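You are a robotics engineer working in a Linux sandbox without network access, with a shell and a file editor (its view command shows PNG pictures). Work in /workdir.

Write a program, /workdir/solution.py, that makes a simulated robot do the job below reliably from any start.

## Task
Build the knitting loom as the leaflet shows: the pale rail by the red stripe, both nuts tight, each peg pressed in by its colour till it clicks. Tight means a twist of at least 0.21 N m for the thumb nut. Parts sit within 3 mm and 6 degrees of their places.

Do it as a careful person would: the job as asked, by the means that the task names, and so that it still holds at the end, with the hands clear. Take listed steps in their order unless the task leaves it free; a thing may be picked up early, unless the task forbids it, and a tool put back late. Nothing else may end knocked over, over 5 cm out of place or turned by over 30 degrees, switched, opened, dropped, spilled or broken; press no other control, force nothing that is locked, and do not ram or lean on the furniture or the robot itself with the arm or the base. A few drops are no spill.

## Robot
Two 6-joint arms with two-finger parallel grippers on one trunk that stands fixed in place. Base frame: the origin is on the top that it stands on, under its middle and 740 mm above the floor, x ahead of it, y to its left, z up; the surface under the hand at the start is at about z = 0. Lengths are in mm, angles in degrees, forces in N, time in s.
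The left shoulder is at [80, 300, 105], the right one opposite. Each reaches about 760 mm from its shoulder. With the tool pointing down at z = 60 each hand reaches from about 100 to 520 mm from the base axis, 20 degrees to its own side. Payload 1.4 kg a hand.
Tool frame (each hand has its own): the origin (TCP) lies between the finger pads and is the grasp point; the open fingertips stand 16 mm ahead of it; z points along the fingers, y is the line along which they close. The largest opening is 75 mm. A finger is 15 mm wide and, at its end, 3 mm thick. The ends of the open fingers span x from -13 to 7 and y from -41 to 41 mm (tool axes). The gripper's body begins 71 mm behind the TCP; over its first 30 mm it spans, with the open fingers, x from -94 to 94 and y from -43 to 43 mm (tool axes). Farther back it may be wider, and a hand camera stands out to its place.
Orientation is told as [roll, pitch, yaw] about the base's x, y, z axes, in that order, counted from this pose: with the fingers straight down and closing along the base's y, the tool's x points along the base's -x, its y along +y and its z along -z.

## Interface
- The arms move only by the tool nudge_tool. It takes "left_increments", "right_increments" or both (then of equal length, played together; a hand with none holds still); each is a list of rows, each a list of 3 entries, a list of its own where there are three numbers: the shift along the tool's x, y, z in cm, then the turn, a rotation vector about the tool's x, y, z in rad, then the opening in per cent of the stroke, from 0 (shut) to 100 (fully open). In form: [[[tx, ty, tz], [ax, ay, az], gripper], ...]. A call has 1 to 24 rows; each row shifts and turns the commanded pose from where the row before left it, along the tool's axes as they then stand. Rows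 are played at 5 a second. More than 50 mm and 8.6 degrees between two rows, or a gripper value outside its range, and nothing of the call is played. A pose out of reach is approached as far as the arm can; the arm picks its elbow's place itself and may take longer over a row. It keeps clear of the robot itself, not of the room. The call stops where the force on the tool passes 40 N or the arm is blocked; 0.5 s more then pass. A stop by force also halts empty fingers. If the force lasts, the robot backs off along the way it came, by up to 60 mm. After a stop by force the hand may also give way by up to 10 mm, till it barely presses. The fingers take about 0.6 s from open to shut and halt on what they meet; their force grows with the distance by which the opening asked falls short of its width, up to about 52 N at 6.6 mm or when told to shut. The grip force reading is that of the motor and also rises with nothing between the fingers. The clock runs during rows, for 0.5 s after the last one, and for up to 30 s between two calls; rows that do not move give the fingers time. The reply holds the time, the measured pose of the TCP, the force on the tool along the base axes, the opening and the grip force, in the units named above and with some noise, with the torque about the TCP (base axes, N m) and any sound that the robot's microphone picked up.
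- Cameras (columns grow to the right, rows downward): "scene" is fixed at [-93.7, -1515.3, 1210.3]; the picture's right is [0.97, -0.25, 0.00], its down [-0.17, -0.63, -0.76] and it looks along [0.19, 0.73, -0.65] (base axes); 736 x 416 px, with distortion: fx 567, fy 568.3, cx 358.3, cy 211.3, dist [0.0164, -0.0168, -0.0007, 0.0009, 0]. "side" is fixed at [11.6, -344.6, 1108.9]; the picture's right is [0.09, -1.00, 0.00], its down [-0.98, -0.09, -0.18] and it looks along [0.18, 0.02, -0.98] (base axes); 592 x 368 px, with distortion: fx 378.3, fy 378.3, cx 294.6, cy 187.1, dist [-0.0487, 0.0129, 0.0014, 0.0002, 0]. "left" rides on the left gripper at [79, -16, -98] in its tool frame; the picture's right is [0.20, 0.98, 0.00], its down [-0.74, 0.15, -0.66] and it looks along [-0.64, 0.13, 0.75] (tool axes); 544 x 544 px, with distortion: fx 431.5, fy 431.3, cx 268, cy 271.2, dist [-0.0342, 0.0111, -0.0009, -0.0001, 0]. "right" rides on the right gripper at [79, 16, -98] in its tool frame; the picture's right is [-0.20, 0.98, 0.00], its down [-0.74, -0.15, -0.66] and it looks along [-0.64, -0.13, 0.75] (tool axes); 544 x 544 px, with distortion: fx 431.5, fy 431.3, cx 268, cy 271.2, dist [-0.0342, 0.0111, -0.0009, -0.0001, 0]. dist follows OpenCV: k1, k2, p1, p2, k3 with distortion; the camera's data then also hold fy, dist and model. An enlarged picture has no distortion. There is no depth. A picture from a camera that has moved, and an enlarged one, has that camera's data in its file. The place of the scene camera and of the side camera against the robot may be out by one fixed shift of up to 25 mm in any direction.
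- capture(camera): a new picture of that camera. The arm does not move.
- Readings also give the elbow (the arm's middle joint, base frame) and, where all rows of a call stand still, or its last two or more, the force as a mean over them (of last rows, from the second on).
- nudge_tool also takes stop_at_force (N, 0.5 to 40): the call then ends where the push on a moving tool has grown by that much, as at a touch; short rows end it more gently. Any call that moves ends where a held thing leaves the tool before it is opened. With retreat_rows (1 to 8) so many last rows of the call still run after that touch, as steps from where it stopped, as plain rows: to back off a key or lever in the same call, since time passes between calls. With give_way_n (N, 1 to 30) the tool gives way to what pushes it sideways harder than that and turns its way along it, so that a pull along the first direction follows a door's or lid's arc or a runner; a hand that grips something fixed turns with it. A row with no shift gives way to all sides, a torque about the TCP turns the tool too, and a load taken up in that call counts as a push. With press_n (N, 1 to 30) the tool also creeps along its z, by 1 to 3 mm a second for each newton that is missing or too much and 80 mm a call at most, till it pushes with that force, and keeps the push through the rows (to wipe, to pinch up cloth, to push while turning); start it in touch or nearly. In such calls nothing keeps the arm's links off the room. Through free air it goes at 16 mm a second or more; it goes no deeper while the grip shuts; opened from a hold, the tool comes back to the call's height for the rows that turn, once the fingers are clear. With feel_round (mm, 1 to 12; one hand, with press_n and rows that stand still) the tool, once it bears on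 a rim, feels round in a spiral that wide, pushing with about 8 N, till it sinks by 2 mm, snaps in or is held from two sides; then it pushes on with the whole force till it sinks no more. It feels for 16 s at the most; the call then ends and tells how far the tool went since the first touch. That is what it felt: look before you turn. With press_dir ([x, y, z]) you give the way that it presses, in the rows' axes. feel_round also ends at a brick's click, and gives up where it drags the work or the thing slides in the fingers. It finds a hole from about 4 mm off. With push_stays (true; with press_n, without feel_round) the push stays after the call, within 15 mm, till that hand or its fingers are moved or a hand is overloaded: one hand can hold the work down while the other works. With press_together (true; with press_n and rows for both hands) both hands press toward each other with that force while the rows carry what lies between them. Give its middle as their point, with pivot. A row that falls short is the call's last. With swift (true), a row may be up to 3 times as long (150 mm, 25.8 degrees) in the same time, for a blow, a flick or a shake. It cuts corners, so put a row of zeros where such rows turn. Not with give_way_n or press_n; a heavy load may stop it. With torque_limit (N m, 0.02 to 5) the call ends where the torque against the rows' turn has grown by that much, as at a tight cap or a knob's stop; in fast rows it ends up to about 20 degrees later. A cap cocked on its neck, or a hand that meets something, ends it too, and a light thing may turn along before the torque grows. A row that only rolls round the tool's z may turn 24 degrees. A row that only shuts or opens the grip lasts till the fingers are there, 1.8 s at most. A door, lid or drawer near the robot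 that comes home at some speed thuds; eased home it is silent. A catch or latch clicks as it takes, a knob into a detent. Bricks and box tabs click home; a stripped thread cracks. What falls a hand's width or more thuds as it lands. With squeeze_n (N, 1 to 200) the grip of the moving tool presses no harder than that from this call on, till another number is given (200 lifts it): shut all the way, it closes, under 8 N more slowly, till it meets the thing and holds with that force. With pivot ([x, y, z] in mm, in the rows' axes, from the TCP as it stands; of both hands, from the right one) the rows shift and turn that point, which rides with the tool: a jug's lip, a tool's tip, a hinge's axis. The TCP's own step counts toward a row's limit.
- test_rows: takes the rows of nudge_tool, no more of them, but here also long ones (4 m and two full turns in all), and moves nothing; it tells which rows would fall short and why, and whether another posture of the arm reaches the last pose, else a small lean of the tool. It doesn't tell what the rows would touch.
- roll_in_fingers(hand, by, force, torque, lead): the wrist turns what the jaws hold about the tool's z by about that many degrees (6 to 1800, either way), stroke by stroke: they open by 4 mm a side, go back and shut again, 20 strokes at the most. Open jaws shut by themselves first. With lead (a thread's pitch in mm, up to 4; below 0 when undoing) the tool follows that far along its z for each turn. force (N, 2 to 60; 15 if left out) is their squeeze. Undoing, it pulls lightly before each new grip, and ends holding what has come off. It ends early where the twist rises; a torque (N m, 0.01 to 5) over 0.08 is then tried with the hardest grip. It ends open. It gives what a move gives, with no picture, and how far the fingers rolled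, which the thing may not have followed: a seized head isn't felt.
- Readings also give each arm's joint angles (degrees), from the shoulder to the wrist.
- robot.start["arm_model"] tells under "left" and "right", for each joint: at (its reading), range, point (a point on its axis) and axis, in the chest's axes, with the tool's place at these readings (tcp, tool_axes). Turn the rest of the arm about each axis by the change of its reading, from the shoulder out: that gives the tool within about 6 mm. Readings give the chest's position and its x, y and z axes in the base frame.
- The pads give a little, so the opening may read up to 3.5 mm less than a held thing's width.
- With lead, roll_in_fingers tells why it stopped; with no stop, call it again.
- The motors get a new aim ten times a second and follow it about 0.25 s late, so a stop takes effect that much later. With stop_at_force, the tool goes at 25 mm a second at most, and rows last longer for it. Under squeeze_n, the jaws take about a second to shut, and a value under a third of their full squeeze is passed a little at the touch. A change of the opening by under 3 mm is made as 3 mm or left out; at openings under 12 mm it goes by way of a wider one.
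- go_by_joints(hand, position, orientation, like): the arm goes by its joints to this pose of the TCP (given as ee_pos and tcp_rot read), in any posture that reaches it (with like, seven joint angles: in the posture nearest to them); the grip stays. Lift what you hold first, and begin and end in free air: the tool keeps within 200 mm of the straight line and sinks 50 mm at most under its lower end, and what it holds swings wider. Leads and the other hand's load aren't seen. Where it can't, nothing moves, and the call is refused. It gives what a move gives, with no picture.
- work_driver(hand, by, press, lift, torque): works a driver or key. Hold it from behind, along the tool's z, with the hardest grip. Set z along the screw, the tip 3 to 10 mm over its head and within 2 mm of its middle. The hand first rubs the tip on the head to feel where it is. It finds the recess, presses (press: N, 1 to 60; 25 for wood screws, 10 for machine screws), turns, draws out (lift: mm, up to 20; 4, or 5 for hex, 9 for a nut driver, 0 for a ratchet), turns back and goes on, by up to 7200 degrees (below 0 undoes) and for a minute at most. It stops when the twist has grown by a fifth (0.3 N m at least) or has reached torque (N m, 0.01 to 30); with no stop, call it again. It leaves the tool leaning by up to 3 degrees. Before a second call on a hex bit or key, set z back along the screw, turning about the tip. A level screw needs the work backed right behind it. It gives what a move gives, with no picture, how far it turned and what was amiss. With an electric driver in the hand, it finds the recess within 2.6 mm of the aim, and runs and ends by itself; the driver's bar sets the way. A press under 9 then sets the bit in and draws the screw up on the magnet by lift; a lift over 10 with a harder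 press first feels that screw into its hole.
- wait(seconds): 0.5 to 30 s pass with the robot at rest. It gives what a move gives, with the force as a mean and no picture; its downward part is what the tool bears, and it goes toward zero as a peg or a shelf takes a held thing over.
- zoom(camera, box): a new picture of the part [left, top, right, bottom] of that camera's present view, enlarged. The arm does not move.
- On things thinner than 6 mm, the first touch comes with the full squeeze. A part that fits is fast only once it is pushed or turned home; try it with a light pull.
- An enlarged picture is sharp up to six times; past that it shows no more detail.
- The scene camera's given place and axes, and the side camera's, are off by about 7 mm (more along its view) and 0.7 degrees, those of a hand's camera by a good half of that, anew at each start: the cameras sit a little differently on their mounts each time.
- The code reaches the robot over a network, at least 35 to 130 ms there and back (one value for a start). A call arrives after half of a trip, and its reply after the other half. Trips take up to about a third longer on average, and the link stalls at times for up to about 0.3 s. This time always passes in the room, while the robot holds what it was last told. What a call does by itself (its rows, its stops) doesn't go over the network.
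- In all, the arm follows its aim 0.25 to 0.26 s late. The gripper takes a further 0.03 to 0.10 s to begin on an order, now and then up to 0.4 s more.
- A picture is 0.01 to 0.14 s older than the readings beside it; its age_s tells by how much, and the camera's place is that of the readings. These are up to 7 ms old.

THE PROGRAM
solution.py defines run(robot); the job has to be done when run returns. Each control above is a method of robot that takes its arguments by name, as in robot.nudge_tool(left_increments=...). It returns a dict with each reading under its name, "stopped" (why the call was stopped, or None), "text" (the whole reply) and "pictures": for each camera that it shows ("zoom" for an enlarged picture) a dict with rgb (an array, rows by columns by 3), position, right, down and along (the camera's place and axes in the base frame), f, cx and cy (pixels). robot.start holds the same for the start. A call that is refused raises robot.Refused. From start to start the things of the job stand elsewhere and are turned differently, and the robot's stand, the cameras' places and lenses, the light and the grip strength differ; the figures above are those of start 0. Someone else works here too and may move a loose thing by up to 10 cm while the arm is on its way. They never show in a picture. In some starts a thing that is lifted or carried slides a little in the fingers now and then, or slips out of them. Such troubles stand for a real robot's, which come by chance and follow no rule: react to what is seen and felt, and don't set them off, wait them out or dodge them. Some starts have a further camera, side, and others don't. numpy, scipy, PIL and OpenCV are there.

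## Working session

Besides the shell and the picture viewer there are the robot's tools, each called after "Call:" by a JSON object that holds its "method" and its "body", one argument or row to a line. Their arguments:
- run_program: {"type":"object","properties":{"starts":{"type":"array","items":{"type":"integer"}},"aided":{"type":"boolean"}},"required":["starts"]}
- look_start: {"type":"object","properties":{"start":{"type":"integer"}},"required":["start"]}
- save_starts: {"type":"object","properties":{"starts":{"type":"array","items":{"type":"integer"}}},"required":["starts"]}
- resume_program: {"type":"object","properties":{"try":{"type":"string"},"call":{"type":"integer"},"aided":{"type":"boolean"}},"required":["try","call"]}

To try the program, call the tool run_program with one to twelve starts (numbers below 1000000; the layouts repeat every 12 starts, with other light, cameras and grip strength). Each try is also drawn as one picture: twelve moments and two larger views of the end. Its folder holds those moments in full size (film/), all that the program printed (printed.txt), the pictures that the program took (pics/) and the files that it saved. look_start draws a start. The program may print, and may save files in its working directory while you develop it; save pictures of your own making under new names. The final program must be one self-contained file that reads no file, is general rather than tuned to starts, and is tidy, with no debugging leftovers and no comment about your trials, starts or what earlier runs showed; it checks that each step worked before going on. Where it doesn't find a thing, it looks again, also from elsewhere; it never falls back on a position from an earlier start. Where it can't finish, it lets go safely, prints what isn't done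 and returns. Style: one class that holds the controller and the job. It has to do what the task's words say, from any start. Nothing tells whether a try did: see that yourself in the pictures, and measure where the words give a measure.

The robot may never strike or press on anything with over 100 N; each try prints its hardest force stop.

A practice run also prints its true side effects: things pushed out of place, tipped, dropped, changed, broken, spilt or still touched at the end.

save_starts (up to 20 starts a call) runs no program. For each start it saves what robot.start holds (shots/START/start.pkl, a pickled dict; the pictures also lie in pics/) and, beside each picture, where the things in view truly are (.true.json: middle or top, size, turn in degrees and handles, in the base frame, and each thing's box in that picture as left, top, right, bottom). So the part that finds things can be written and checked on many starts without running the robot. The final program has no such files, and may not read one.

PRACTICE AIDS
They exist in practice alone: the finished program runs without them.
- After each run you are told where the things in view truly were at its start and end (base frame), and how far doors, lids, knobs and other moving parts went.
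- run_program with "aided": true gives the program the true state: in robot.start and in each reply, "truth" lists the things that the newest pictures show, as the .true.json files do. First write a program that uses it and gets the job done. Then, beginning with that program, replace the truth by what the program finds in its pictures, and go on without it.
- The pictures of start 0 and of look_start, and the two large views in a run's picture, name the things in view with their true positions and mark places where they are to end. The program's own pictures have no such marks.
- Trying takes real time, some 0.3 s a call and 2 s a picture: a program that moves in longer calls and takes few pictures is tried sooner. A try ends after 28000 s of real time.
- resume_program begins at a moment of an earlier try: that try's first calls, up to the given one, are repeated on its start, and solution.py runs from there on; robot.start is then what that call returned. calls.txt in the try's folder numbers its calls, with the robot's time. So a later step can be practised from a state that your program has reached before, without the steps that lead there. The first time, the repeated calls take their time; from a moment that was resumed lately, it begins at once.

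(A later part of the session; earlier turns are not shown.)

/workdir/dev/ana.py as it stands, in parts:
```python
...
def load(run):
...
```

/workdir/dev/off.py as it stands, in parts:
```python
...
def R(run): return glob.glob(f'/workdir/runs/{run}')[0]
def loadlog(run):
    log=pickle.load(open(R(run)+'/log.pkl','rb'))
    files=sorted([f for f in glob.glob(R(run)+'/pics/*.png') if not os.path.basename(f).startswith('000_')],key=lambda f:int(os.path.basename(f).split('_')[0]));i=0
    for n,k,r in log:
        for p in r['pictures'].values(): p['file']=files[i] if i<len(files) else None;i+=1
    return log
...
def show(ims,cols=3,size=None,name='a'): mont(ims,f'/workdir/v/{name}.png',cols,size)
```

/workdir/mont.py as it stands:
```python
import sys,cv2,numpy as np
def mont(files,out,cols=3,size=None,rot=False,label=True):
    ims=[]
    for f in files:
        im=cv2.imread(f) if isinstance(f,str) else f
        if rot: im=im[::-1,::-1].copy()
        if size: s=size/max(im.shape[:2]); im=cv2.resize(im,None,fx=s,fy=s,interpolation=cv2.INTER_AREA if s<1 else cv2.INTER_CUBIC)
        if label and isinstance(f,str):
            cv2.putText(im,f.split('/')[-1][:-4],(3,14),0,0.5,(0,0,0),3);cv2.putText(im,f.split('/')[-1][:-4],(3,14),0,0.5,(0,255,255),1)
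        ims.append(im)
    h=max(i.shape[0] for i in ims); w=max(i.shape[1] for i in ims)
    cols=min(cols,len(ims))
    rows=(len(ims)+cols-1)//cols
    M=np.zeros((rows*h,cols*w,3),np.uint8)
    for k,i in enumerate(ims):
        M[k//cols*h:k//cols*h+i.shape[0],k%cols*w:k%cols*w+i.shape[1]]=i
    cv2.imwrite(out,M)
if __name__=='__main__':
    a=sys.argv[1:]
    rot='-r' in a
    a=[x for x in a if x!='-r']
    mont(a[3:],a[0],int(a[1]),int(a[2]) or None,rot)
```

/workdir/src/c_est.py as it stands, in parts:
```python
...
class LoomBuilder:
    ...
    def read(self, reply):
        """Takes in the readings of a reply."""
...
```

Call:
{"method": "run_program", "body": {
  "starts": [0,3,7],
  "aided": true
}}

```text
start 0: the program ran to its end; ended at 1016 s after 694 calls; force stops 3, the hardest at 50 N; side effects: kb peg9 is still touched; picture: runs/018_start0/film.png
truly, at the start (base frame, mm): knitting loom stand middle [275.0, -252.0, 41.0], turned -93.0 degrees; pale rail middle [386.0, -237.0, 11.0], turned -91.0 degrees; dark rail middle [469.0, -269.0, 11.0], turned -85.0 degrees; clamp bar middle [167.0, -125.0, 7.0], turned -14.0 degrees; clamp bar middle [462.0, -21.0, 7.0], turned -128.0 degrees; orange loom peg middle [243.0, -466.0, 34.0], turned 90.0 degrees; teal loom peg middle [358.0, -522.0, 7.0], turned 126.0 degrees; orange loom peg middle [243.0, -508.0, 34.0], turned 90.0 degrees; teal loom peg middle [383.0, -604.0, 7.0], turned 90.0 degrees; orange loom peg middle [177.0, -615.0, 7.0], turned -78.0 degrees; teal loom peg middle [89.0, -442.0, 7.0], turned -14.0 degrees; orange loom peg middle [386.0, -459.0, 7.0], turned -137.0 degrees; teal loom peg middle [288.0, -634.0, 34.0], turned 90.0 degrees; orange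 loom peg middle [288.0, -550.0, 34.0], turned 90.0 degrees; teal loom peg middle [243.0, -592.0, 34.0], turned 90.0 degrees; thumb nut middle [62.0, 85.0, 8.0], turned 148.0 degrees
truly, at the end (base frame, mm): knitting loom stand middle [269.0, -252.0, 41.0], turned -95.0 degrees; pale rail middle [241.0, -250.0, 45.0], turned -95.0 degrees; dark rail middle [296.0, -255.0, 45.0], turned 85.0 degrees; clamp bar middle [280.0, -123.0, 63.0], turned -95.0 degrees; clamp bar middle [257.0, -381.0, 63.0], turned 85.0 degrees; orange loom peg middle [257.0, -329.0, 14.0], turned -3.0 degrees; teal loom peg middle [277.0, -325.0, 62.0], turned 93.0 degrees; orange loom peg middle [306.0, -269.0, 14.0], turned 177.0 degrees; teal loom peg middle [383.0, -604.0, 7.0], turned 90.0 degrees; orange loom peg middle [177.0, -615.0, 7.0], turned -78.0 degrees; teal loom peg middle [89.0, -442.0, 7.0], turned -14.0 degrees; orange loom peg middle [386.0, -459.0, 7.0], turned -137.0 degrees; teal loom peg middle [311.0, -172.0, 84.0], turned -153.0 degrees; orange loom peg middle [248.0, -332.0, 93.0], turned 167.0 degrees; teal loom peg middle [272.0, -252.0, 63.0], turned -99.0 degrees; thumb nut middle [258.0, -381.0, 77.0], turned 7.0 degrees
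 "solution.py", line 1065, in settle
    self.play([goal + STICTION * swing for swing in WIGGLE])
    ~~~~~~~~~^^^^^^^^^^^^^^^^^^^^^^^^^^^^^^^^^^^^^^^^^^^^^^^
  File "solution.py", line 997, in play
    self.read(self.robot.nudge_tool(right_increments=rows, **options))
              ~~~~~~~~~~~~~~~~~~~~~^^^^^^^^^^^^^^^^^^^^^^^^^^^^^^^^^^
  File "solution.py", line 1449, in f
    try: r = getattr(s._r, n)(**k)
             ~~~~~~~~~~~~~~~~^^^^^
           ~~~~~~~~~~~~^^
Refused: row 1 steps farther than a row can; nothing moved

start 3: the program ran to its end; ended at 1805 s after 1291 calls; force stops 0; side effects: kb peg1 is still touched; picture: runs/018_start3/film.png
truly, at the start (base frame, mm): knitting loom stand middle [265.0, -253.0, 41.0], turned -89.0 degrees; pale rail middle [379.0, -322.0, 11.0], turned -92.0 degrees; dark rail middle [468.0, -142.0, 11.0], turned -95.0 degrees; clamp bar middle [401.0, -12.0, 7.0], turned 176.0 degrees; clamp bar middle [140.0, -76.0, 7.0], turned 57.0 degrees; orange loom peg middle [165.0, -389.0, 7.0], turned 78.0 degrees; teal loom peg middle [288.0, -508.0, 34.0], turned 90.0 degrees; orange loom peg middle [70.0, -432.0, 7.0], turned -34.0 degrees; teal loom peg middle [385.0, -538.0, 7.0], turned 30.0 degrees; orange loom peg middle [133.0, -735.0, 7.0], turned -95.0 degrees; teal loom peg middle [152.0, -530.0, 7.0], turned 131.0 degrees; orange loom peg middle [288.0, -466.0, 34.0], turned 90.0 degrees; teal loom peg middle [431.0, -602.0, 7.0], turned 127.0 degrees; orange loom peg middle [288.0, -550.0, 34.0], turned 90.0 degrees; teal loom peg middle [243.0, -592.0, 34.0], turned 90.0 degrees; thumb nut middle [244.0, 74.0, 8.0], turned 126.0 degrees
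truly, at the end (base frame, mm): knitting loom stand middle [268.0, -244.0, 41.0], turned -87.0 degrees; pale rail middle [239.0, -246.0, 45.0], turned 93.0 degrees; dark rail middle [295.0, -242.0, 45.0], turned -87.0 degrees; clamp bar middle [275.0, -373.0, 63.0], turned 93.0 degrees; clamp bar middle [260.0, -115.0, 63.0], turned -87.0 degrees; orange loom peg middle [295.0, -210.0, 117.0], turned -161.0 degrees; teal loom peg middle [298.0, -323.0, 82.0], turned 154.0 degrees; orange loom peg middle [70.0, -432.0, 7.0], turned -34.0 degrees; teal loom peg middle [385.0, -538.0, 7.0], turned 30.0 degrees; orange loom peg middle [133.0, -735.0, 7.0], turned -95.0 degrees; teal loom peg middle [152.0, -530.0, 7.0], turned 131.0 degrees; orange loom peg middle [290.0, -230.0, 14.0], turned 1.0 degrees; teal loom peg middle [431.0, -602.0, 7.0], turned 127.0 degrees; orange loom peg middle [361.0, -165.0, 7.0], turned 121.0 degrees; teal loom peg middle [347.0, -260.0, 10.0], turned -16.0 degrees; thumb nut middle [275.0, -374.0, 77.0], turned 76.0 degrees
not done: peg 4 of the dark rail

start 7: the program ran to its end; ended at 1149 s after 783 calls; force stops 9, the hardest at 61 N; side effects: kb peg2 is still touched; picture: runs/018_start7/film.png
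truly, at the start (base frame, mm): knitting loom stand middle [261.0, -265.0, 41.0], turned -87.0 degrees; pale rail middle [379.0, -235.0, 11.0], turned -90.0 degrees; dark rail middle [435.0, -232.0, 11.0], turned -86.0 degrees; clamp bar middle [429.0, -15.0, 7.0], turned 158.0 degrees; clamp bar middle [185.0, -42.0, 7.0], turned -75.0 degrees; orange loom peg middle [243.0, -466.0, 34.0], turned 90.0 degrees; teal loom peg middle [347.0, -523.0, 7.0], turned -46.0 degrees; orange loom peg middle [68.0, -472.0, 7.0], turned -87.0 degrees; teal loom peg middle [431.0, -510.0, 7.0], turned 172.0 degrees; orange loom peg middle [203.0, -707.0, 7.0], turned -130.0 degrees; teal loom peg middle [243.0, -550.0, 34.0], turned 90.0 degrees; orange loom peg middle [387.0, -453.0, 7.0], turned 169.0 degrees; teal loom peg middle [283.0, -726.0, 7.0], turned 93.0 degrees; orange loom peg middle [371.0, -607.0, 7.0], turned -67.0 degrees; teal loom peg middle [192.0, -558.0, 7.0], turned 83.0 degrees; thumb nut middle [270.0, 52.0, 8.0], turned -119.0 degrees
truly, at the end (base frame, mm): knitting loom stand middle [267.0, -266.0, 41.0], turned -85.0 degrees; pale rail middle [239.0, -268.0, 45.0], turned -85.0 degrees; dark rail middle [295.0, -263.0, 45.0], turned -85.0 degrees; clamp bar middle [278.0, -395.0, 63.0], turned 95.0 degrees; clamp bar middle [256.0, -137.0, 63.0], turned -85.0 degrees; orange loom peg middle [395.0, -309.0, 7.0], turned 32.0 degrees; teal loom peg middle [298.0, -262.0, 104.0], turned 170.0 degrees; orange loom peg middle [68.0, -472.0, 7.0], turned -87.0 degrees; teal loom peg middle [431.0, -510.0, 7.0], turned 172.0 degrees; orange loom peg middle [203.0, -707.0, 7.0], turned -130.0 degrees; teal loom peg middle [118.0, -470.0, 7.0],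 turned -104.0 degrees; orange loom peg middle [387.0, -453.0, 7.0], turned 169.0 degrees; teal loom peg middle [283.0, -726.0, 7.0], turned 93.0 degrees; orange loom peg middle [371.0, -607.0, 7.0], turned -67.0 degrees; teal loom peg middle [336.0, -321.0, 13.0], turned -27.0 degrees; thumb nut middle [256.0, -136.0, 77.0], turned -125.0 degrees
not done: peg 3 of the dark rail
```

View /workdir/v/a.png

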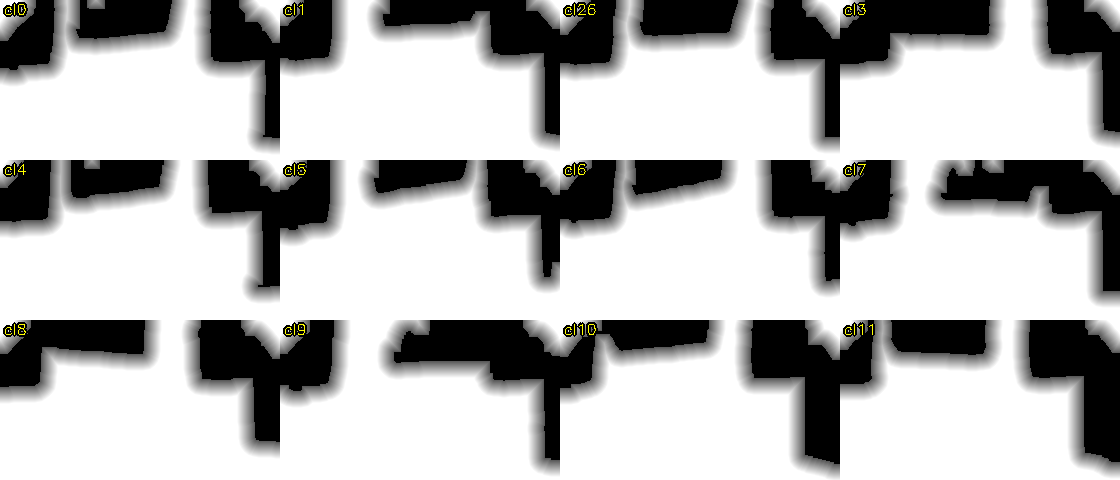

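```bash
cd /workdir && cut -c1-170 runs/018_start3/notes.txt | sed 's/namespace//; s/  */ /g' | awk '/== peg 1/{f=1} f' | head -75
```

```text
[402 t591] == peg 1 of the dark rail
[402 t591] pick teal [ 295.7 -501.19 34.2 ] (spot=array([ 0., 0., 51.]), heading=300, width=16, lean=0, opening=30, direct=True, cost=np.float64(0.0))
[412 t607] at grip [ 0.05 0.41 1.04 -0.1 -0.05 0.14] [-0.7, 0.1, 2.2]
[415 t610] held 15.0 [-0.05 -0.27 9.16] [-0.01 -0.01 -1. ]
[415 t610] == peg 1 of the dark rail
[421 t619] hover [-0.66 -0.56 23.18 -0.63 0.07 -0.54]
[423 t623] 6 [-0.43 1.09 17.61 0.35 -0.02 -0.24]
[424 t624] 2.5 [-0.45 0.35 14.54 0.15 -0.02 -0.23]
[425 t625] in [ 0.03 2.99 10.71 0.24 -0.02 -0.23] [1.7, -0.9, 17.4]
[431 t630] hover [-1.16 -0.96 22.75 -2.43 0.52 -0.51]
[434 t636] 6 [ 0.55 1.29 18.7 0.3 -0.15 0.07]
[435 t637] 2.5 [-0.21 -0.07 14.64 0. -0.15 -0.03]
[436 t638] in [-0.22 0.44 6.62 0. -0.05 -0.02] [0.9, 0.2, 4.8]
[437 t639] down [ 0.28 4.57 1.73 0.59 -0.14 0.07] [3.2, 0.7, 17.6]
[438 t640] push 5 [ 0.99 5.54 -3.58 1.28 -0.13 0.17] [0.9, -1.0, 18.3] 15.2
[439 t641] push 10 [ 1.58 7.07 -10.28 2.26 -0.42 0.15] [-1.5, -0.5, 15.5] 14.7
[440 t642] push 15 [ 1.72 5.58 -18.19 2.36 -0.52 0.14] [-0.8, -0.1, 11.8] 14.3
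[441 t643] !! nudge_tool ['heard: snap']
[441 t643] push 20 [ 1.45 4. -24.49 2.36 -0.62 0.04] [-0.8, -1.3, 13.3] 14.0
[442 t644] push 25 [ 1.72 3.55 -29.53 2.56 -0.61 0.14] [0.2, -2.0, 17.8] 12.9
[443 t645] push 30 [ 1.2 4.33 -34.32 3.15 -0.51 0.14] [-1.4, -0.7, 24.3] 12.2
[444 t646] !! nudge_tool ['heard: pop']
[447 t649] left True [-0.62 -0.76 5.19 0.11 -0.71 -0. ]
[447 t649] == peg 1 of the dark rail
[447 t649] == peg 2 of the dark rail
[447 t649] pick orange [ 295.24 -459.18 34.29] (spot=array([ 0., 0., 51.]), heading=0, width=16, lean=0, opening=30, direct=True, cost=np.float64(0.0))
[499 t737] TROUBLE a orange part was not where it had been
[501 t740] == peg 2 of the dark rail
[501 t740] pick orange [ 288.36 -544.31 33.39] (spot=array([ 0., 0., 51.]), heading=280, width=16, lean=0, opening=30, direct=True, cost=np.float64(0.0))
[504 t745] TROUBLE a orange part has moved
[507 t750] == peg 2 of the dark rail
[507 t750] pick orange [ 295.68 -544.7 33.96] (spot=array([ 0., 0., 51.]), heading=280, width=16, lean=0, opening=30, direct=True, cost=np.float64(0.0))
[516 t762] at grip [-0.32 0.09 -0.13 0.17 0.07 -0.03] [-0.3, 0.1, 1.7]
[519 t765] held 15.0 [-0.36 -0.24 8.01] [-0.01 -0.01 -1. ]
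[519 t765] == peg 2 of the dark rail
[525 t776] hover [-0.45 0.77 21.04 -0.01 -0.01 -0.46]
[527 t781] 6 [-0.01 0.48 18.54 0.05 -0. 0.09]
[528 t782] 2.5 [ 0.29 0.14 15.03 0.14 0. 0.12]
[529 t783] in [0.3 6.5 9.66 0.99 0.05 0.18] [0.9, 0.3, 15.6]
[536 t789] hover [ 0.51 -0.24 23.26 -0.35 -0.17 -0.28]
[538 t794] 6 [ 0.4 -0.64 17.31 -0.08 -0.06 -0.02]
[539 t795] 2.5 [ 0.11 -0.63 14.91 -0.1 -0.06 0.11]
[540 t796] in [-0.12 10.1 10.11 1.85 0.03 0.05] [2.5, 0.7, 10.2]
[543 t797] TROUBLE a pose is out of reach
[545 t801] == peg 2 of the dark rail
[551 t809] hover [ 2.13 0.2 21.13 -0.01 -0.88 0.02]
[555 t819] 6 [-0.48 -0.52 17.85 -0.14 0.23 0.21]
[556 t820] 2.5 [-0.64 -0.04 15.05 -0.14 0.23 0.23]
[557 t821] in [-0.59 -1.41 7.07 -0.25 0.21 0.24] [-0.5, 0.6, 3.6]
[558 t822] down [-4.69 -2.75 2.38 -0.69 1.43 0.4 ] [-0.2, 0.0, 7.2]
[559 t823] push 5 [-7.84 -2.67 0.12 -0.41 2.44 0.35] [0.7, 1.3, 15.5] 15.0
[560 t824] push 10 [-8.15 -2.02 -4.8 -0.04 2.75 0.45] [1.7, 1.5, 19.9] 15.3
[561 t825] push 15 [ -1.01 1.58 -16.05 1.27 0.64 0.06] [2.2, -1.2, 14.4] 14.8
[562 t826] !! nudge_tool ['heard: snap']
[562 t826] push 20 [ 5.18 2.39 -23.89 1.85 -0.84 0.08] [2.6, -1.0, 16.5] 14.0
[563 t827] push 25 [ 13.81 3.75 -34.16 2.54 -3.1 0.09] [4.2, -2.0, 19.7] 11.6
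[564 t828] push 30 [ 13.09 6.37 -37.95 3.27 -3. 0.01] [4.2, -1.0, 26.2] 11.4
[565 t829] !! nudge_tool ['heard: pop']
[568 t832] left False [-0. 0. 0. 0. -0. -0.]
[568 t832] == peg 2 of the dark rail
[568 t832] == peg 3 of the dark rail
[568 t832] pick teal [ 251.01 -586.73 34.38] (spot=array([ 0., 0., 51.]), heading=280, width=16, lean=0, opening=30, direct=True, cost=np.float64(0.0))
[578 t851] at grip [-0.28 0.63 -0.1 0.03 0.04 -0.09] [0.4, 0.9, 2.7]
[581 t854] held 15.0 [-0.53 -0.34 7.84] [-0.01 -0. -1. ]
[581 t854] == peg 3 of the dark rail
[590 t868] TROUBLE the held part doesn't show in the fingers
[592 t874] == peg 3 of the dark rail
[600 t880] TROUBLE the held part doesn't show in the fingers
[602 t886] == peg 3 of the dark rail
[609 t894] hover [ 0.15 -0.52 22.78 -0.5 0.39 1.22]
[611 t900] 6 [-1.87 2.8 18.17 0.53 0.17 -0.14]
[612 t901] 2.5 [-1.55 3.53 15.33 0.72 0.19 -0.1 ]
[613 t902] in [ 0.07 -2.51 7.85 -0.37 0.03 0.05] [1.7, 0.6, 12.9]
[614 t903] down [-0.32 4.31 2.66 0.32 -0.11 -0.05] [-3.0, 0.4, 18.8]
[615 t904] push 5 [-2.32 25.13 -4.71 5.02 0.23 -0.14] [-5.2, 0.6, 12.0] 15.3
```

```bash
cd /workdir && sed 's/namespace//; s/  */ /g' runs/018_start3/notes.txt | cut -c1-200 | awk '/== peg 1/{exit} 1' | grep -v -E '\] (6|2.5|==|held) ' | awk '!/\] nut/ || NR%3==0'
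```

```text
[48 t57] survey {'stand': 1, 'holder': 1, 'pale': 1, 'dark': 1, 'bar': 2, 'nut': 2, 'orange': 5, 'teal': 5}
[48 t57] pick pale [ 384.63 -314.67 11.02] (spot=(0, 0, 9.5), heading=0, width=26, lean=0, opening=40, direct=True, cost=0.0)
[56 t94] at grip [-1.07 0.11 0.72 -0.02 0.24 -0.04] [0.3, -0.8, 1.8]
[66 t111] hover [-0.03 1.04 41.2 0.35 0.16 0.22]
[70 t117] in [-0.14 0.25 23.98 -0.05 -0.04 0.09] [-0.6, 0.9, 1.2]
[71 t119] down [ 0.31 -0.42 -0.01 -0.13 -0.13 0.07] [0.4, 1.7, 10.7]
[74 t121] left True [ 0.28 -0.3 0.36 0.24 -0.03 0.03]
[74 t121] pick dark [ 471.19 -133.4 10.96] (spot=(0, 0, 9.5), heading=0, width=26, lean=0, opening=40, direct=True, cost=0.0)
[83 t133] at grip [-1.52 -0.27 -0.74 -0.05 0.03 0.03] [-0.1, -0.4, 2.2]
[92 t142] hover [ 0.92 1.24 40.58 0.47 0.19 -0.03]
[96 t148] in [-0.59 0.47 23.49 -0.22 -0.03 0.13] [-0.7, -0.3, 1.3]
[97 t150] down [-0.26 -0.74 -0.32 -0.11 -0.04 0.12] [0.9, 1.3, 15.4]
[100 t152] left True [ 0.08 -0.46 0.32 0.23 -0.02 0.03]
[100 t152] pick bar [142.51 -71.25 7. ] (spot=(0, 0, 9.5), heading=180, width=26, lean=0, opening=40, direct=True, cost=0.0)
[109 t166] at grip [-0.64 0.07 -0.4 0.01 0.05 0. ] [0.1, -0.4, 2.8]
[118 t178] hover [-0.04 1.83 37.5 0.59 0.34 -0.1 ]
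[122 t185] in [-0.06 -0.62 19.47 -0.11 -0.17 0. ] [0.2, -0.5, 1.0]
[123 t186] down [ 0.34 -0.39 -0.1 -0.01 -0.07 0.01] [2.4, 0.8, 10.8]
[126 t189] left True [ 0.68 -0.62 0.32 0.01 0.06 -0.04]
[126 t189] pick bar [402.24 -3.49 7.04] (spot=(0, 0, 9.5), heading=180, width=26, lean=15, opening=40, direct=False, cost=0.5)
[136 t205] at grip [-0.78 0.43 0.95 0.02 0.33 0.04] [0.8, -0.1, 2.8]
[139 t208] put down [359.27 -51.46 20.02]
[146 t215] pick bar [360.11 -50.54 7.03] (spot=(0, 0, 9.5), heading=180, width=26, lean=0, opening=40, direct=True, cost=0.0)
[156 t228] at grip [-0.29 -1.07 -0.62 0. -0.14 -0.04] [-0.5, -0.7, 2.0]
[165 t239] hover [ 1. 0.69 36.23 0.27 0.11 -0.08]
[171 t250] in [ 0.15 0.44 19.87 -0.14 0.01 -0.09] [0.4, 0.5, 0.9]
[172 t252] down [-0.11 -0.21 -0.22 -0.15 0.01 -0.1 ] [4.0, -0.4, 12.0]
[175 t254] left True [-0.2 -0.63 0.14 0.06 -0.19 -0.21]
[175 t254] pick nut [290. -21.89 7.51] (spot=array([ 0., 0., 12.]), heading=20, width=29.5, lean=0, opening=43.5, direct=True, cost=np.float64(0.0))
[184 t268] at grip [ 0.06 -0.41 0.4 -0.14 0. -0.13] [0.1, 0.4, 2.6]
[193 t280] hover [-0.67 -0.31 21.6 -0.08 0.37 0.41]
[197 t286] in [-0.65 -0.04 8.63 -0.09 0.06 0.11] [0.3, 0.9, 1.5]
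[201 t293] nut True [-130.35 -0.53 76.48] [ 2.16 -2. -0.01 -0.33 -0.36 -1.71]
[217 t325] nut True [-130.45 -0.64 74.08] [ 1.01 -1.24 0.72 -0.26 -0.27 -1.07]
[233 t357] nut True [-130.55 -0.74 71.68] [-1.04 -2.82 -0.82 -0.28 0.03 -1.36]
[256 t387] twists 0.07 [ 0. 0. 0. -0.04 -0.03 0.02 0.01 0.01 0.01 0. -0.02 0.03 -0.04 0. 0.03 0. 0.04]
[260 t392] nut True [-130.6 -0.76 70.03] [ 0.8 -0.8 -0.17 -0.23 -0.08 -1.08]
[279 t413] twists 0.07 [ 0. 0. -0.02 -0.02 -0.05 -0.03 -0.03 0. 0. -0.01 -0.05 0.01 -0.03 -0.01 -0.01 0.15 0.24 0.3 0.35]
[283 t417] pick nut [243.51 79.92 7.55] (spot=array([ 0., 0., 12.]), heading=40, width=29.5, lean=0, opening=43.5, direct=True, cost=np.float64(0.0))
[291 t428] at grip [-0.68 0.34 -0.61 0.05 0.01 -0.07] [0.2, 0.4, 2.6]
[300 t438] hover [ 0.3 0.56 21.27 0.32 -0.25 0.6 ]
[306 t449] in [-0.17 0.31 8.24 -0.12 -0.01 0.2 ] [-0.7, -0.1, 1.9]
[310 t456] nut True [129.55 0.05 76.62] [ 0.79 -1.15 -0.05 -0.41 -0.51 -1.32]
[326 t488] nut True [129.48 0.02 74.31] [ 1.22 -1.05 0.33 -0.26 -0.29 -1.3 ]
[342 t520] nut True [129.39 0.08 72.06] [ 0.65 -1.16 -0.04 -0.36 -0.19 -1.36]
[364 t548] twists 0.08 [ 0. 0. -0.02 -0.02 -0.04 -0.04 0. -0.01 0.02 0. -0.02 -0.02 -0.03 -0.01 -0.03 0.02 0.01]
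[368 t554] nut True [129.43 0.04 70.53] [ 0.88 -1.36 0.03 -0.28 -0.07 -1.42]
[385 t572] twists 0.08 [ 0. 0. -0.01 -0.01 -0.01 -0.02 -0.01 -0.01 0. -0.03 -0.01 -0.01 -0.01 -0.01 -0.02 -0.03 -0.01]
[398 t588] twists 0.08 [0. 0. 0.02 0.14 0.25 0.28 0.31 0.37 0.35]
```

```bash
cd /workdir && ls runs/018_start3/ov_04[2-5]* runs/018_start3/ov_05[2-6]*| xargs -n1 basename | tr '\n' ' '; python3 mont.py v/a.png 4 380 runs/018_start3/ov_04{20,21,27,31,47,49,50}_* runs/018_start3/ov_05{25,36,51,68}_*
```

```text
ov_0420_102.jpg ov_0421_103.jpg ov_0427_104.jpg ov_0430_105.jpg ov_0431_106.jpg ov_0447_107.jpg ov_0449_108.jpg ov_0450_109.jpg ov_0453_110.jpg ov_0455_111.jpg ov_0457_112.jpg ov_0459_113.jpg ov_0521_140.jpg ov_0524_141.jpg ov_0525_142.jpg ov_0531_143.jpg ov_0532_144.jpg ov_0535_145.jpg ov_0536_146.jpg ov_0542_147.jpg ov_0543_148.jpg ov_0547_149.jpg ov_0550_150.jpg ov_0551_151.jpg ov_0568_152.jpg 
```

View /workdir/v/a.png

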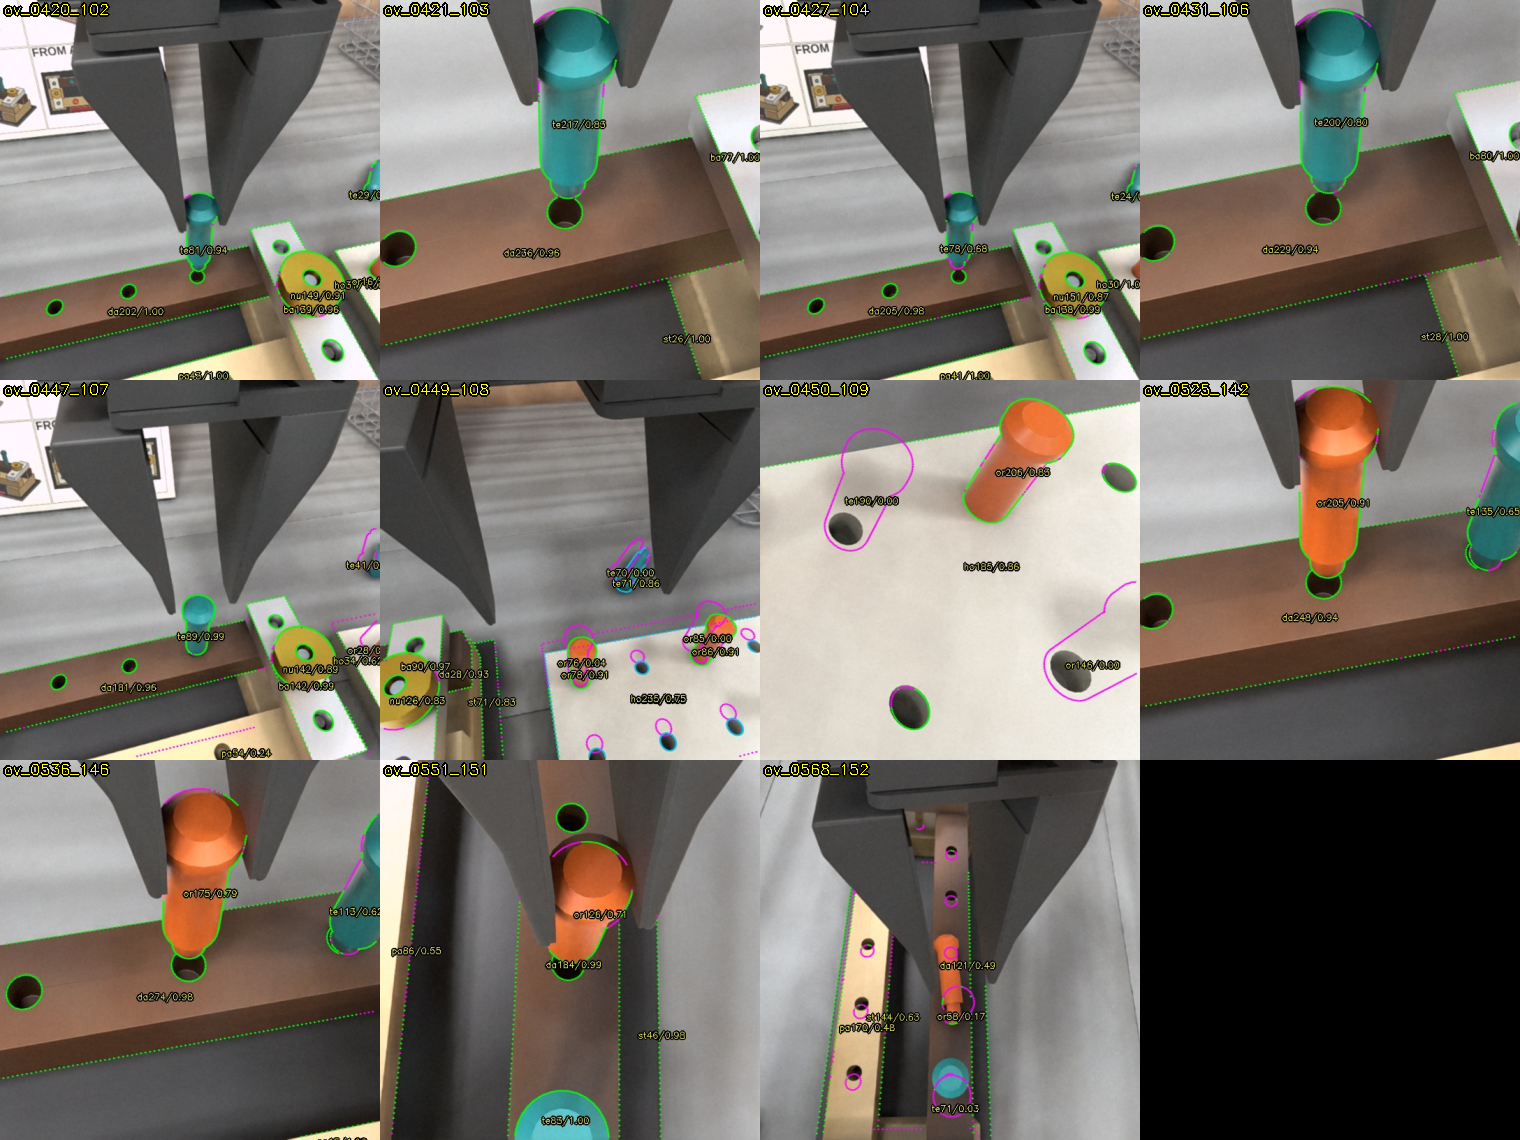

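```bash
cd /workdir && cat > dev/tr.py <<'P'
import sys,pickle
run,a,b,word=sys.argv[1],int(sys.argv[2]),int(sys.argv[3]),sys.argv[4]
off=int(sys.argv[5]) if len(sys.argv)>5 else 0
log=pickle.load(open(f'/workdir/runs/{run}/log.pkl','rb'));last=None
for i,(n,k,r) in enumerate(log,1+off):
    if a<=i<=b and r.get('truth'):
        T=[(t['name'][:4],*[int(x) for x in t['centre']],int(t['yaw']),t['tilt']) for t in r['truth'] if any(w in t['name'] for w in word.split(',')) and ('peg' not in t['name'] or t['centre'][2]>40 or 'all' in word)]
        if T!=last: print(i,T)
        last=T
P
python3 dev/tr.py 018_start3 415 452 peg,dark; python3 dev/tr.py 018_start3 519 570 peg,dark; for s in 0 7; do sed 's/namespace//; s/  */ /g' runs/018_start$s/notes.txt | cut -c1-150 | awk '/== peg 1/{f=1} f' | grep -v -E '\] (6|==|at grip) '| head -34; done
```

```text
415 [('dark', 293, -252, 45, -89, 0), ('teal', 288, -509, 65, 90, 1)]
416 [('dark', 293, -252, 45, -89, 0), ('teal', 295, -331, 108, 150, 1)]
418 [('dark', 293, -252, 45, -89, 0), ('teal', 293, -332, 95, 150, 0)]
419 [('dark', 293, -252, 45, -89, 0), ('teal', 294, -333, 95, 150, 1)]
422 [('dark', 293, -252, 45, -89, 0), ('teal', 294, -332, 93, 151, 0)]
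423 [('dark', 293, -252, 45, -89, 0), ('teal', 293, -331, 90, 151, 0)]
424 [('dark', 293, -252, 45, -89, 0), ('teal', 293, -332, 87, 151, 0)]
425 [('dark', 293, -252, 45, -89, 0), ('teal', 292, -331, 84, 151, 2)]
426 [('dark', 293, -252, 45, -89, 0), ('teal', 296, -332, 95, 151, 3)]
427 [('dark', 293, -252, 45, -89, 0), ('teal', 295, -332, 95, 151, 3)]
428 [('dark', 293, -252, 45, -89, 0), ('teal', 293, -332, 95, 151, 2)]
429 [('dark', 293, -252, 45, -89, 0), ('teal', 294, -333, 95, 151, 3)]
432 [('dark', 293, -252, 45, -89, 0), ('teal', 296, -332, 94, 151, 0)]
433 [('dark', 293, -252, 45, -89, 0), ('teal', 294, -332, 94, 151, 0)]
434 [('dark', 293, -252, 45, -89, 0), ('teal', 293, -332, 91, 151, 0)]
435 [('dark', 293, -252, 45, -89, 0), ('teal', 294, -332, 87, 151, 0)]
436 [('dark', 293, -252, 45, -89, 0), ('teal', 294, -332, 79, 151, 1)]
437 [('dark', 293, -252, 45, -89, 0), ('teal', 292, -332, 76, 151, 6)]
439 [('dark', 293, -252, 45, -89, 0), ('teal', 292, -332, 76, 152, 5)]
440 [('dark', 293, -252, 45, -89, 0), ('teal', 293, -332, 74, 153, 2)]
441 [('dark', 293, -252, 45, -89, 0), ('teal', 294, -332, 72, 153, 1)]
442 [('dark', 293, -252, 45, -89, 0), ('teal', 294, -332, 72, 153, 0)]
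444 [('dark', 297, -250, 45, -88, 0), ('teal', 300, -331, 98, 153, 4)]
445 [('dark', 297, -250, 45, -88, 0), ('teal', 298, -331, 82, 153, 4)]
519 [('dark', 297, -250, 45, -88, 0), ('teal', 298, -331, 82, 153, 4), ('oran', 288, -551, 64, 90, 1)]
520 [('dark', 297, -250, 45, -88, 0), ('teal', 298, -331, 82, 153, 4), ('oran', 295, -290, 107, 171, 1)]
522 [('dark', 297, -250, 45, -88, 0), ('teal', 298, -331, 82, 153, 4), ('oran', 295, -290, 94, 174, 1)]
523 [('dark', 297, -250, 45, -88, 0), ('teal', 298, -331, 82, 153, 4), ('oran', 297, -291, 93, 174, 1)]
526 [('dark', 297, -250, 45, -88, 0), ('teal', 298, -331, 82, 153, 4), ('oran', 298, -291, 95, 174, 1)]
527 [('dark', 297, -250, 45, -88, 0), ('teal', 298, -331, 82, 153, 4), ('oran', 297, -291, 91, 174, 1)]
528 [('dark', 297, -250, 45, -88, 0), ('teal', 298, -331, 82, 153, 4), ('oran', 297, -291, 88, 174, 1)]
529 [('dark', 297, -250, 45, -88, 0), ('teal', 298, -331, 82, 153, 4), ('oran', 294, -291, 84, 174, 7)]
530 [('dark', 297, -250, 45, -88, 0), ('teal', 298, -331, 82, 153, 4), ('oran', 302, -290, 96, 174, 9)]
531 [('dark', 297, -250, 45, -88, 0), ('teal', 298, -331, 82, 153, 4), ('oran', 301, -290, 96, 174, 9)]
533 [('dark', 297, -250, 45, -88, 0), ('teal', 298, -331, 82, 153, 4), ('oran', 301, -290, 95, 174, 2)]
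534 [('dark', 297, -250, 45, -88, 0), ('teal', 298, -331, 82, 153, 4), ('oran', 298, -290, 96, 174, 1)]
537 [('dark', 297, -250, 45, -88, 0), ('teal', 298, -331, 82, 153, 4), ('oran', 297, -290, 94, 174, 1)]
538 [('dark', 297, -250, 45, -88, 0), ('teal', 298, -331, 82, 153, 4), ('oran', 298, -290, 90, 174, 1)]
539 [('dark', 297, -250, 45, -88, 0), ('teal', 298, -331, 82, 153, 4), ('oran', 298, -290, 88, 174, 1)]
540 [('dark', 297, -250, 45, -88, 0), ('teal', 298, -331, 82, 153, 4), ('oran', 291, -291, 84, 174, 10)]
541 [('dark', 297, -250, 45, -88, 0), ('teal', 298, -331, 82, 153, 4), ('oran', 302, -290, 96, 174, 14)]
543 [('dark', 297, -250, 45, -88, 0), ('teal', 298, -331, 82, 153, 4), ('oran', 301, -290, 96, 174, 13)]
545 [('dark', 297, -250, 45, -88, 0), ('teal', 298, -331, 82, 153, 4), ('oran', 303, -290, 120, 174, 19)]
546 [('dark', 297, -250, 45, -88, 0), ('teal', 298, -331, 82, 153, 4), ('oran', 294, -288, 106, -87, 1)]
547 [('dark', 297, -250, 45, -88, 0), ('teal', 298, -331, 82, 153, 4), ('oran', 294, -288, 107, -87, 1)]
548 [('dark', 297, -250, 45, -88, 0), ('teal', 298, -331, 82, 153, 4), ('oran', 295, -289, 96, -85, 1)]
549 [('dark', 297, -250, 45, -88, 0), ('teal', 298, -331, 82, 153, 4), ('oran', 298, -288, 96, -85, 1)]
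552 [('dark', 297, -250, 45, -88, 0), ('teal', 298, -331, 82, 153, 4), ('oran', 299, -289, 97, -85, 1)]
553 [('dark', 297, -250, 45, -88, 0), ('teal', 298, -331, 82, 153, 4), ('oran', 297, -291, 96, -85, 2)]
554 [('dark', 297, -250, 45, -88, 0), ('teal', 298, -331, 82, 153, 4), ('oran', 298, -290, 97, -85, 2)]
555 [('dark', 297, -250, 45, -88, 0), ('teal', 298, -331, 82, 153, 4), ('oran', 298, -291, 93, -85, 2)]
556 [('dark', 297, -250, 45, -88, 0), ('teal', 298, -331, 82, 153, 4), ('oran', 297, -291, 90, -85, 2)]
557 [('dark', 297, -250, 45, -88, 0), ('teal', 298, -331, 82, 153, 4), ('oran', 298, -290, 82, -85, 1)]
558 [('dark', 297, -250, 45, -88, 0), ('teal', 298, -331, 82, 153, 4), ('oran', 299, -292, 78, -84, 4)]
559 [('dark', 297, -250, 45, -88, 0), ('teal', 298, -331, 82, 153, 4), ('oran', 299, -293, 77, -84, 8)]
561 [('dark', 297, -250, 45, -88, 0), ('teal', 298, -331, 82, 153, 4), ('oran', 298, -291, 76, -83, 3)]
562 [('dark', 297, -250, 45, -88, 0), ('teal', 298, -331, 82, 153, 4), ('oran', 298, -289, 72, -82, 3)]
563 [('dark', 297, -250, 45, -88, 0), ('teal', 298, -331, 82, 153, 4), ('oran', 299, -289, 72, -81, 2)]
565 [('dark', 295, -242, 45, -87, 0), ('teal', 298, -323, 82, 154, 4), ('oran', 301, -293, 98, -81, 4)]
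566 [('dark', 295, -242, 45, -87, 0), ('teal', 298, -323, 82, 154, 4), ('oran', 296, -267, 63, -139, 87)]
[410 t614] pick teal [ 260.44 -637.57 34.03] (spot=array([ 0., 0., 51.]), heading=280, width=16, lean=0, opening=30, direct=True, cost=np.float64(0.0)
[425 t638] held 14.9 [-1.96 -0.72 6.96] [-0.01 -0.03 -1. ]
[431 t647] hover [ 0.84 -1.38 22.29 0.08 0.04 -0.67]
[435 t654] 2.5 [ 0.23 -0.51 13.43 -0.05 -0.13 0.13]
[436 t656] in [0.09 0.58 7.75 0.09 0. 0.03] [1.7, 1.4, 4.7]
[437 t656] !! nudge_tool ['heard: snap']
[437 t656] down [-0.06 0.7 -0.24 0.23 0.13 0.03] [1.5, 1.7, 8.5]
[438 t658] push 5 [ 0.05 -0.37 -2.98 0.02 0.07 0.03] [-0.2, 1.3, 22.2] 14.9
[439 t658] push 10 [ 2.46 -1.95 -8.35 -0.79 -0.79 0.05] [2.2, 1.6, 27.5] 15.2
[440 t660] push 15 [ 4.43 -4.98 -19.35 -2.02 -1.78 0.17] [1.5, 0.4, 13.3] 13.9
[441 t660] push 20 [ 5.55 -7.43 -24.54 -2.74 -2.16 0.18] [1.2, 0.5, 19.5] 13.2
[442 t662] push 25 [ 8.51 -10.89 -30.38 -4.12 -2.98 0.09] [3.5, 1.8, 24.4] 12.2
[443 t663] push 30 [ 8.61 -12.29 -34.16 -4.4 -3.11 0.19] [3.0, 2.7, 36.6] 12.2
[444 t664] !! nudge_tool ['heard: pop']
[447 t666] left False [ 0. 0. -0. -0. -0. -0.]
[447 t666] pick orange [ 216.97 -511.27 33.89] (spot=array([ 0., 0., 51.]), heading=280, width=16, lean=0, opening=30, direct=True, cost=np.float64(0.
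[459 t686] held 14.9 [ 0.08 -0.86 7.84] [-0.01 0.01 -1. ]
[465 t696] hover [ 0.14 -0.1 22.46 0.3 -0.25 -0.45]
[468 t702] 2.5 [ 0.25 -0.16 14.05 -0.13 -0.04 -0.04]
[469 t703] in [ 0.23 0.27 6. -0.04 -0. -0.13] [3.0, 2.6, 5.8]
[470 t704] down [ 1.03 -3.24 1.55 -0.22 -0.08 -0.03] [2.9, 0.8, 17.0]
[471 t705] push 5 [ 3.87 -5.84 -3.14 -1.03 -0.71 -0.12] [1.6, -0.7, 23.6] 15.2
[472 t706] !! nudge_tool ['heard: snap']
[472 t706] push 10 [ 4.07 -7.21 -10.84 -1.99 -0.98 -0.11] [1.0, 0.7, 17.3] 15.2
[473 t707] push 15 [ 4.82 -9.66 -18.53 -3.09 -1.42 0.1 ] [1.6, 0.0, 15.6] 14.5
[474 t708] push 20 [ 5.95 -11.82 -24.69 -4.01 -1.78 0.01] [-0.9, 1.3, 17.0] 13.9
[475 t709] push 25 [ 6.28 -14.15 -30.08 -4.78 -2.21 0.12] [-0.7, 0.2, 17.7] 12.2
[476 t710] push 30 [ 7.95 -16.53 -32.22 -5.52 -2.5 0.02] [4.9, 2.5, 29.9] 12.2
[477 t712] !! nudge_tool ['heard: pop']
[480 t714] left False [ 0. 0. 0. -0. -0. 0.]
[480 t714] pick teal [ 215.9 -595.31 34.11] (spot=array([ 0., 0., 51.]), heading=280, width=16, lean=0, opening=30, direct=True, cost=np.float64(0.0))
[492 t731] held 14.9 [ 0.03 -0.42 7.51] [-0. -0.02 -1. ]
[498 t742] hover [-0.27 -0.17 22.36 -0.37 0.12 0.44]
[502 t750] 2.5 [ 0.86 0.51 13.22 0.03 -0.09 -0.27]
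[440 t644] pick teal [ 255.7 -545.9 33.97] (spot=array([ 0., 0., 51.]), heading=280, width=16, lean=0, opening=30, direct=True, cost=np.float64(0.0))
[451 t657] held 14.9 [-0.68 -0. 8.08] [-0.01 -0.02 -1. ]
[457 t666] hover [ 0.63 0.24 23.31 0.16 -0. -0.58]
[463 t678] 2.5 [-0.19 0.75 14.35 0.3 -0.11 0.02]
[464 t680] in [ 1.19 7.49 9.43 1.17 -0.3 0.03] [0.6, -0.3, 14.5]
[471 t686] hover [-0.25 -1.2 21.27 -0.39 0.07 -0.09]
[474 t691] 2.5 [ 0.55 0.05 14.39 0.03 0.02 -0.18]
[475 t692] in [ 1.54 1.94 6.25 0.32 -0.07 -0.07] [0.7, -0.1, 5.0]
[476 t693] down [ 4.15 6.19 2.12 1.04 -0.73 -0.13] [5.9, -0.4, 16.1]
[477 t694] push 5 [ 6.07 7.13 -1.77 1.54 -1.1 -0.05] [1.9, -0.2, 16.2] 15.9
[478 t696] push 10 [ 5.75 7.99 -9.46 2.36 -1.16 -0.02] [0.6, 0.3, 15.2] 14.0
[479 t698] push 15 [ 3.94 6.66 -16.93 2.64 -0.96 -0.16] [-1.5, 0.3, 14.6] 13.2
[480 t699] push 20 [ 0.76 -2.59 -24.76 1.28 -0.38 0.04] [-3.8, 0.2, 13.7] 12.7
[481 t700] !! nudge_tool ['heard: snap']
[481 t700] push 25 [ 0.83 -2.18 -28.97 1.78 -0.45 0.06] [-1.6, -1.5, 20.5] 12.4
[482 t701] push 30 [ 0.65 -0.95 -31.22 2. -0.42 0.08] [0.8, -2.3, 30.9] 12.4
[483 t702] !! nudge_tool ['heard: pop']
[486 t704] left False [ 0. -0. -0. 0. -0. 0.]
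[486 t704] pick orange [ 255.4 -462.07 33.86] (spot=array([ 0., 0., 51.]), heading=300, width=16, lean=0, opening=30, direct=True, cost=np.float64(0.0
[497 t720] held 14.9 [-0.61 -0.14 8.18] [-0.01 -0.02 -1. ]
[503 t731] hover [ 0.18 0.06 22.41 -0.21 -0.05 0.52]
[508 t742] 2.5 [ 0.07 -0.08 14.42 0.3 0.05 0.02]
[509 t743] in [-0.16 9.37 8.82 1.42 0.08 0.03] [-0.3, 0.0, 13.8]
[510 t744] down [ 0.53 28.42 2.21 5.41 -0.11 0.13] [-4.0, 0.4, 11.3]
[511 t745] push 5 [ 1.01 35.26 -2.42 7.06 -0.18 0.07] [-4.7, -0.2, 5.2] 14.9
[512 t746] push 10 [ 1.18 33.32 -8.95 7.33 -0.16 0.24] [-5.5, -0.4, 7.8] 15.1
[513 t747] push 15 [ 1.52 38.47 -14.14 9.08 -0.31 0.37] [-8.1, -1.1, 7.4] 15.1
[514 t748] push 20 [ 1.97 42.01 -19.18 10.04 -0.29 0.41] [-8.2, -2.3, 8.1] 15.1
[515 t749] push 25 [ 1.9 44.72 -25.2 11.01 -0.41 0.05] [-9.4, -0.3, 8.1] 15.1
[516 t750] push 30 [ 3.27 32.38 -34.45 8.98 -0.74 0.26] [-6.4, -0.9, 5.2] 15.1
[520 t754] left False [ 0. -0. -0. -0. 0. 0.]
[520 t754] pick teal [ 205.23 -554.19 6.89] (spot=array([ 0., 0., 51.]), heading=0, width=16, lean=0, opening=30, direct=True, cost=np.float64(0.0))
[532 t772] held 14.9 [ 0.93 0.08 13.21] [-1. -0.05 0.01]
[534 t778] swivel [80. 0. 0.] [ 1.42 0.1 12.67] [-1. -0.04 -0.01]
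```

```bash
cd /workdir && cat > dev/t10.py <<'P'
exec(open('/workdir/dev/off.py').read())
ims=[]
for run,n in (('018_start3',421),('018_start3',525),('018_start0',465),('018_start7',503)):
    log=loadlog(run);p=list(log[n-1][2]['pictures'].values())[0];a=cv2.imread(p['file'])[::-1,::-1];b=cv2.imread(glob.glob(R(run)+f'/ov_{n:04d}_*')[0]);print(a.shape,p['f'])
    ims+=[cv2.resize(x[:360,200:350],None,fx=2.4,fy=2.4,interpolation=cv2.INTER_CUBIC) for x in (b,)]
show(ims,4)
P
python3 dev/t10.py
```

```text
(544, 544, 3) 1057.2
(544, 544, 3) 1057.2
(544, 544, 3) 1058.0
(544, 544, 3) 1057.2
```

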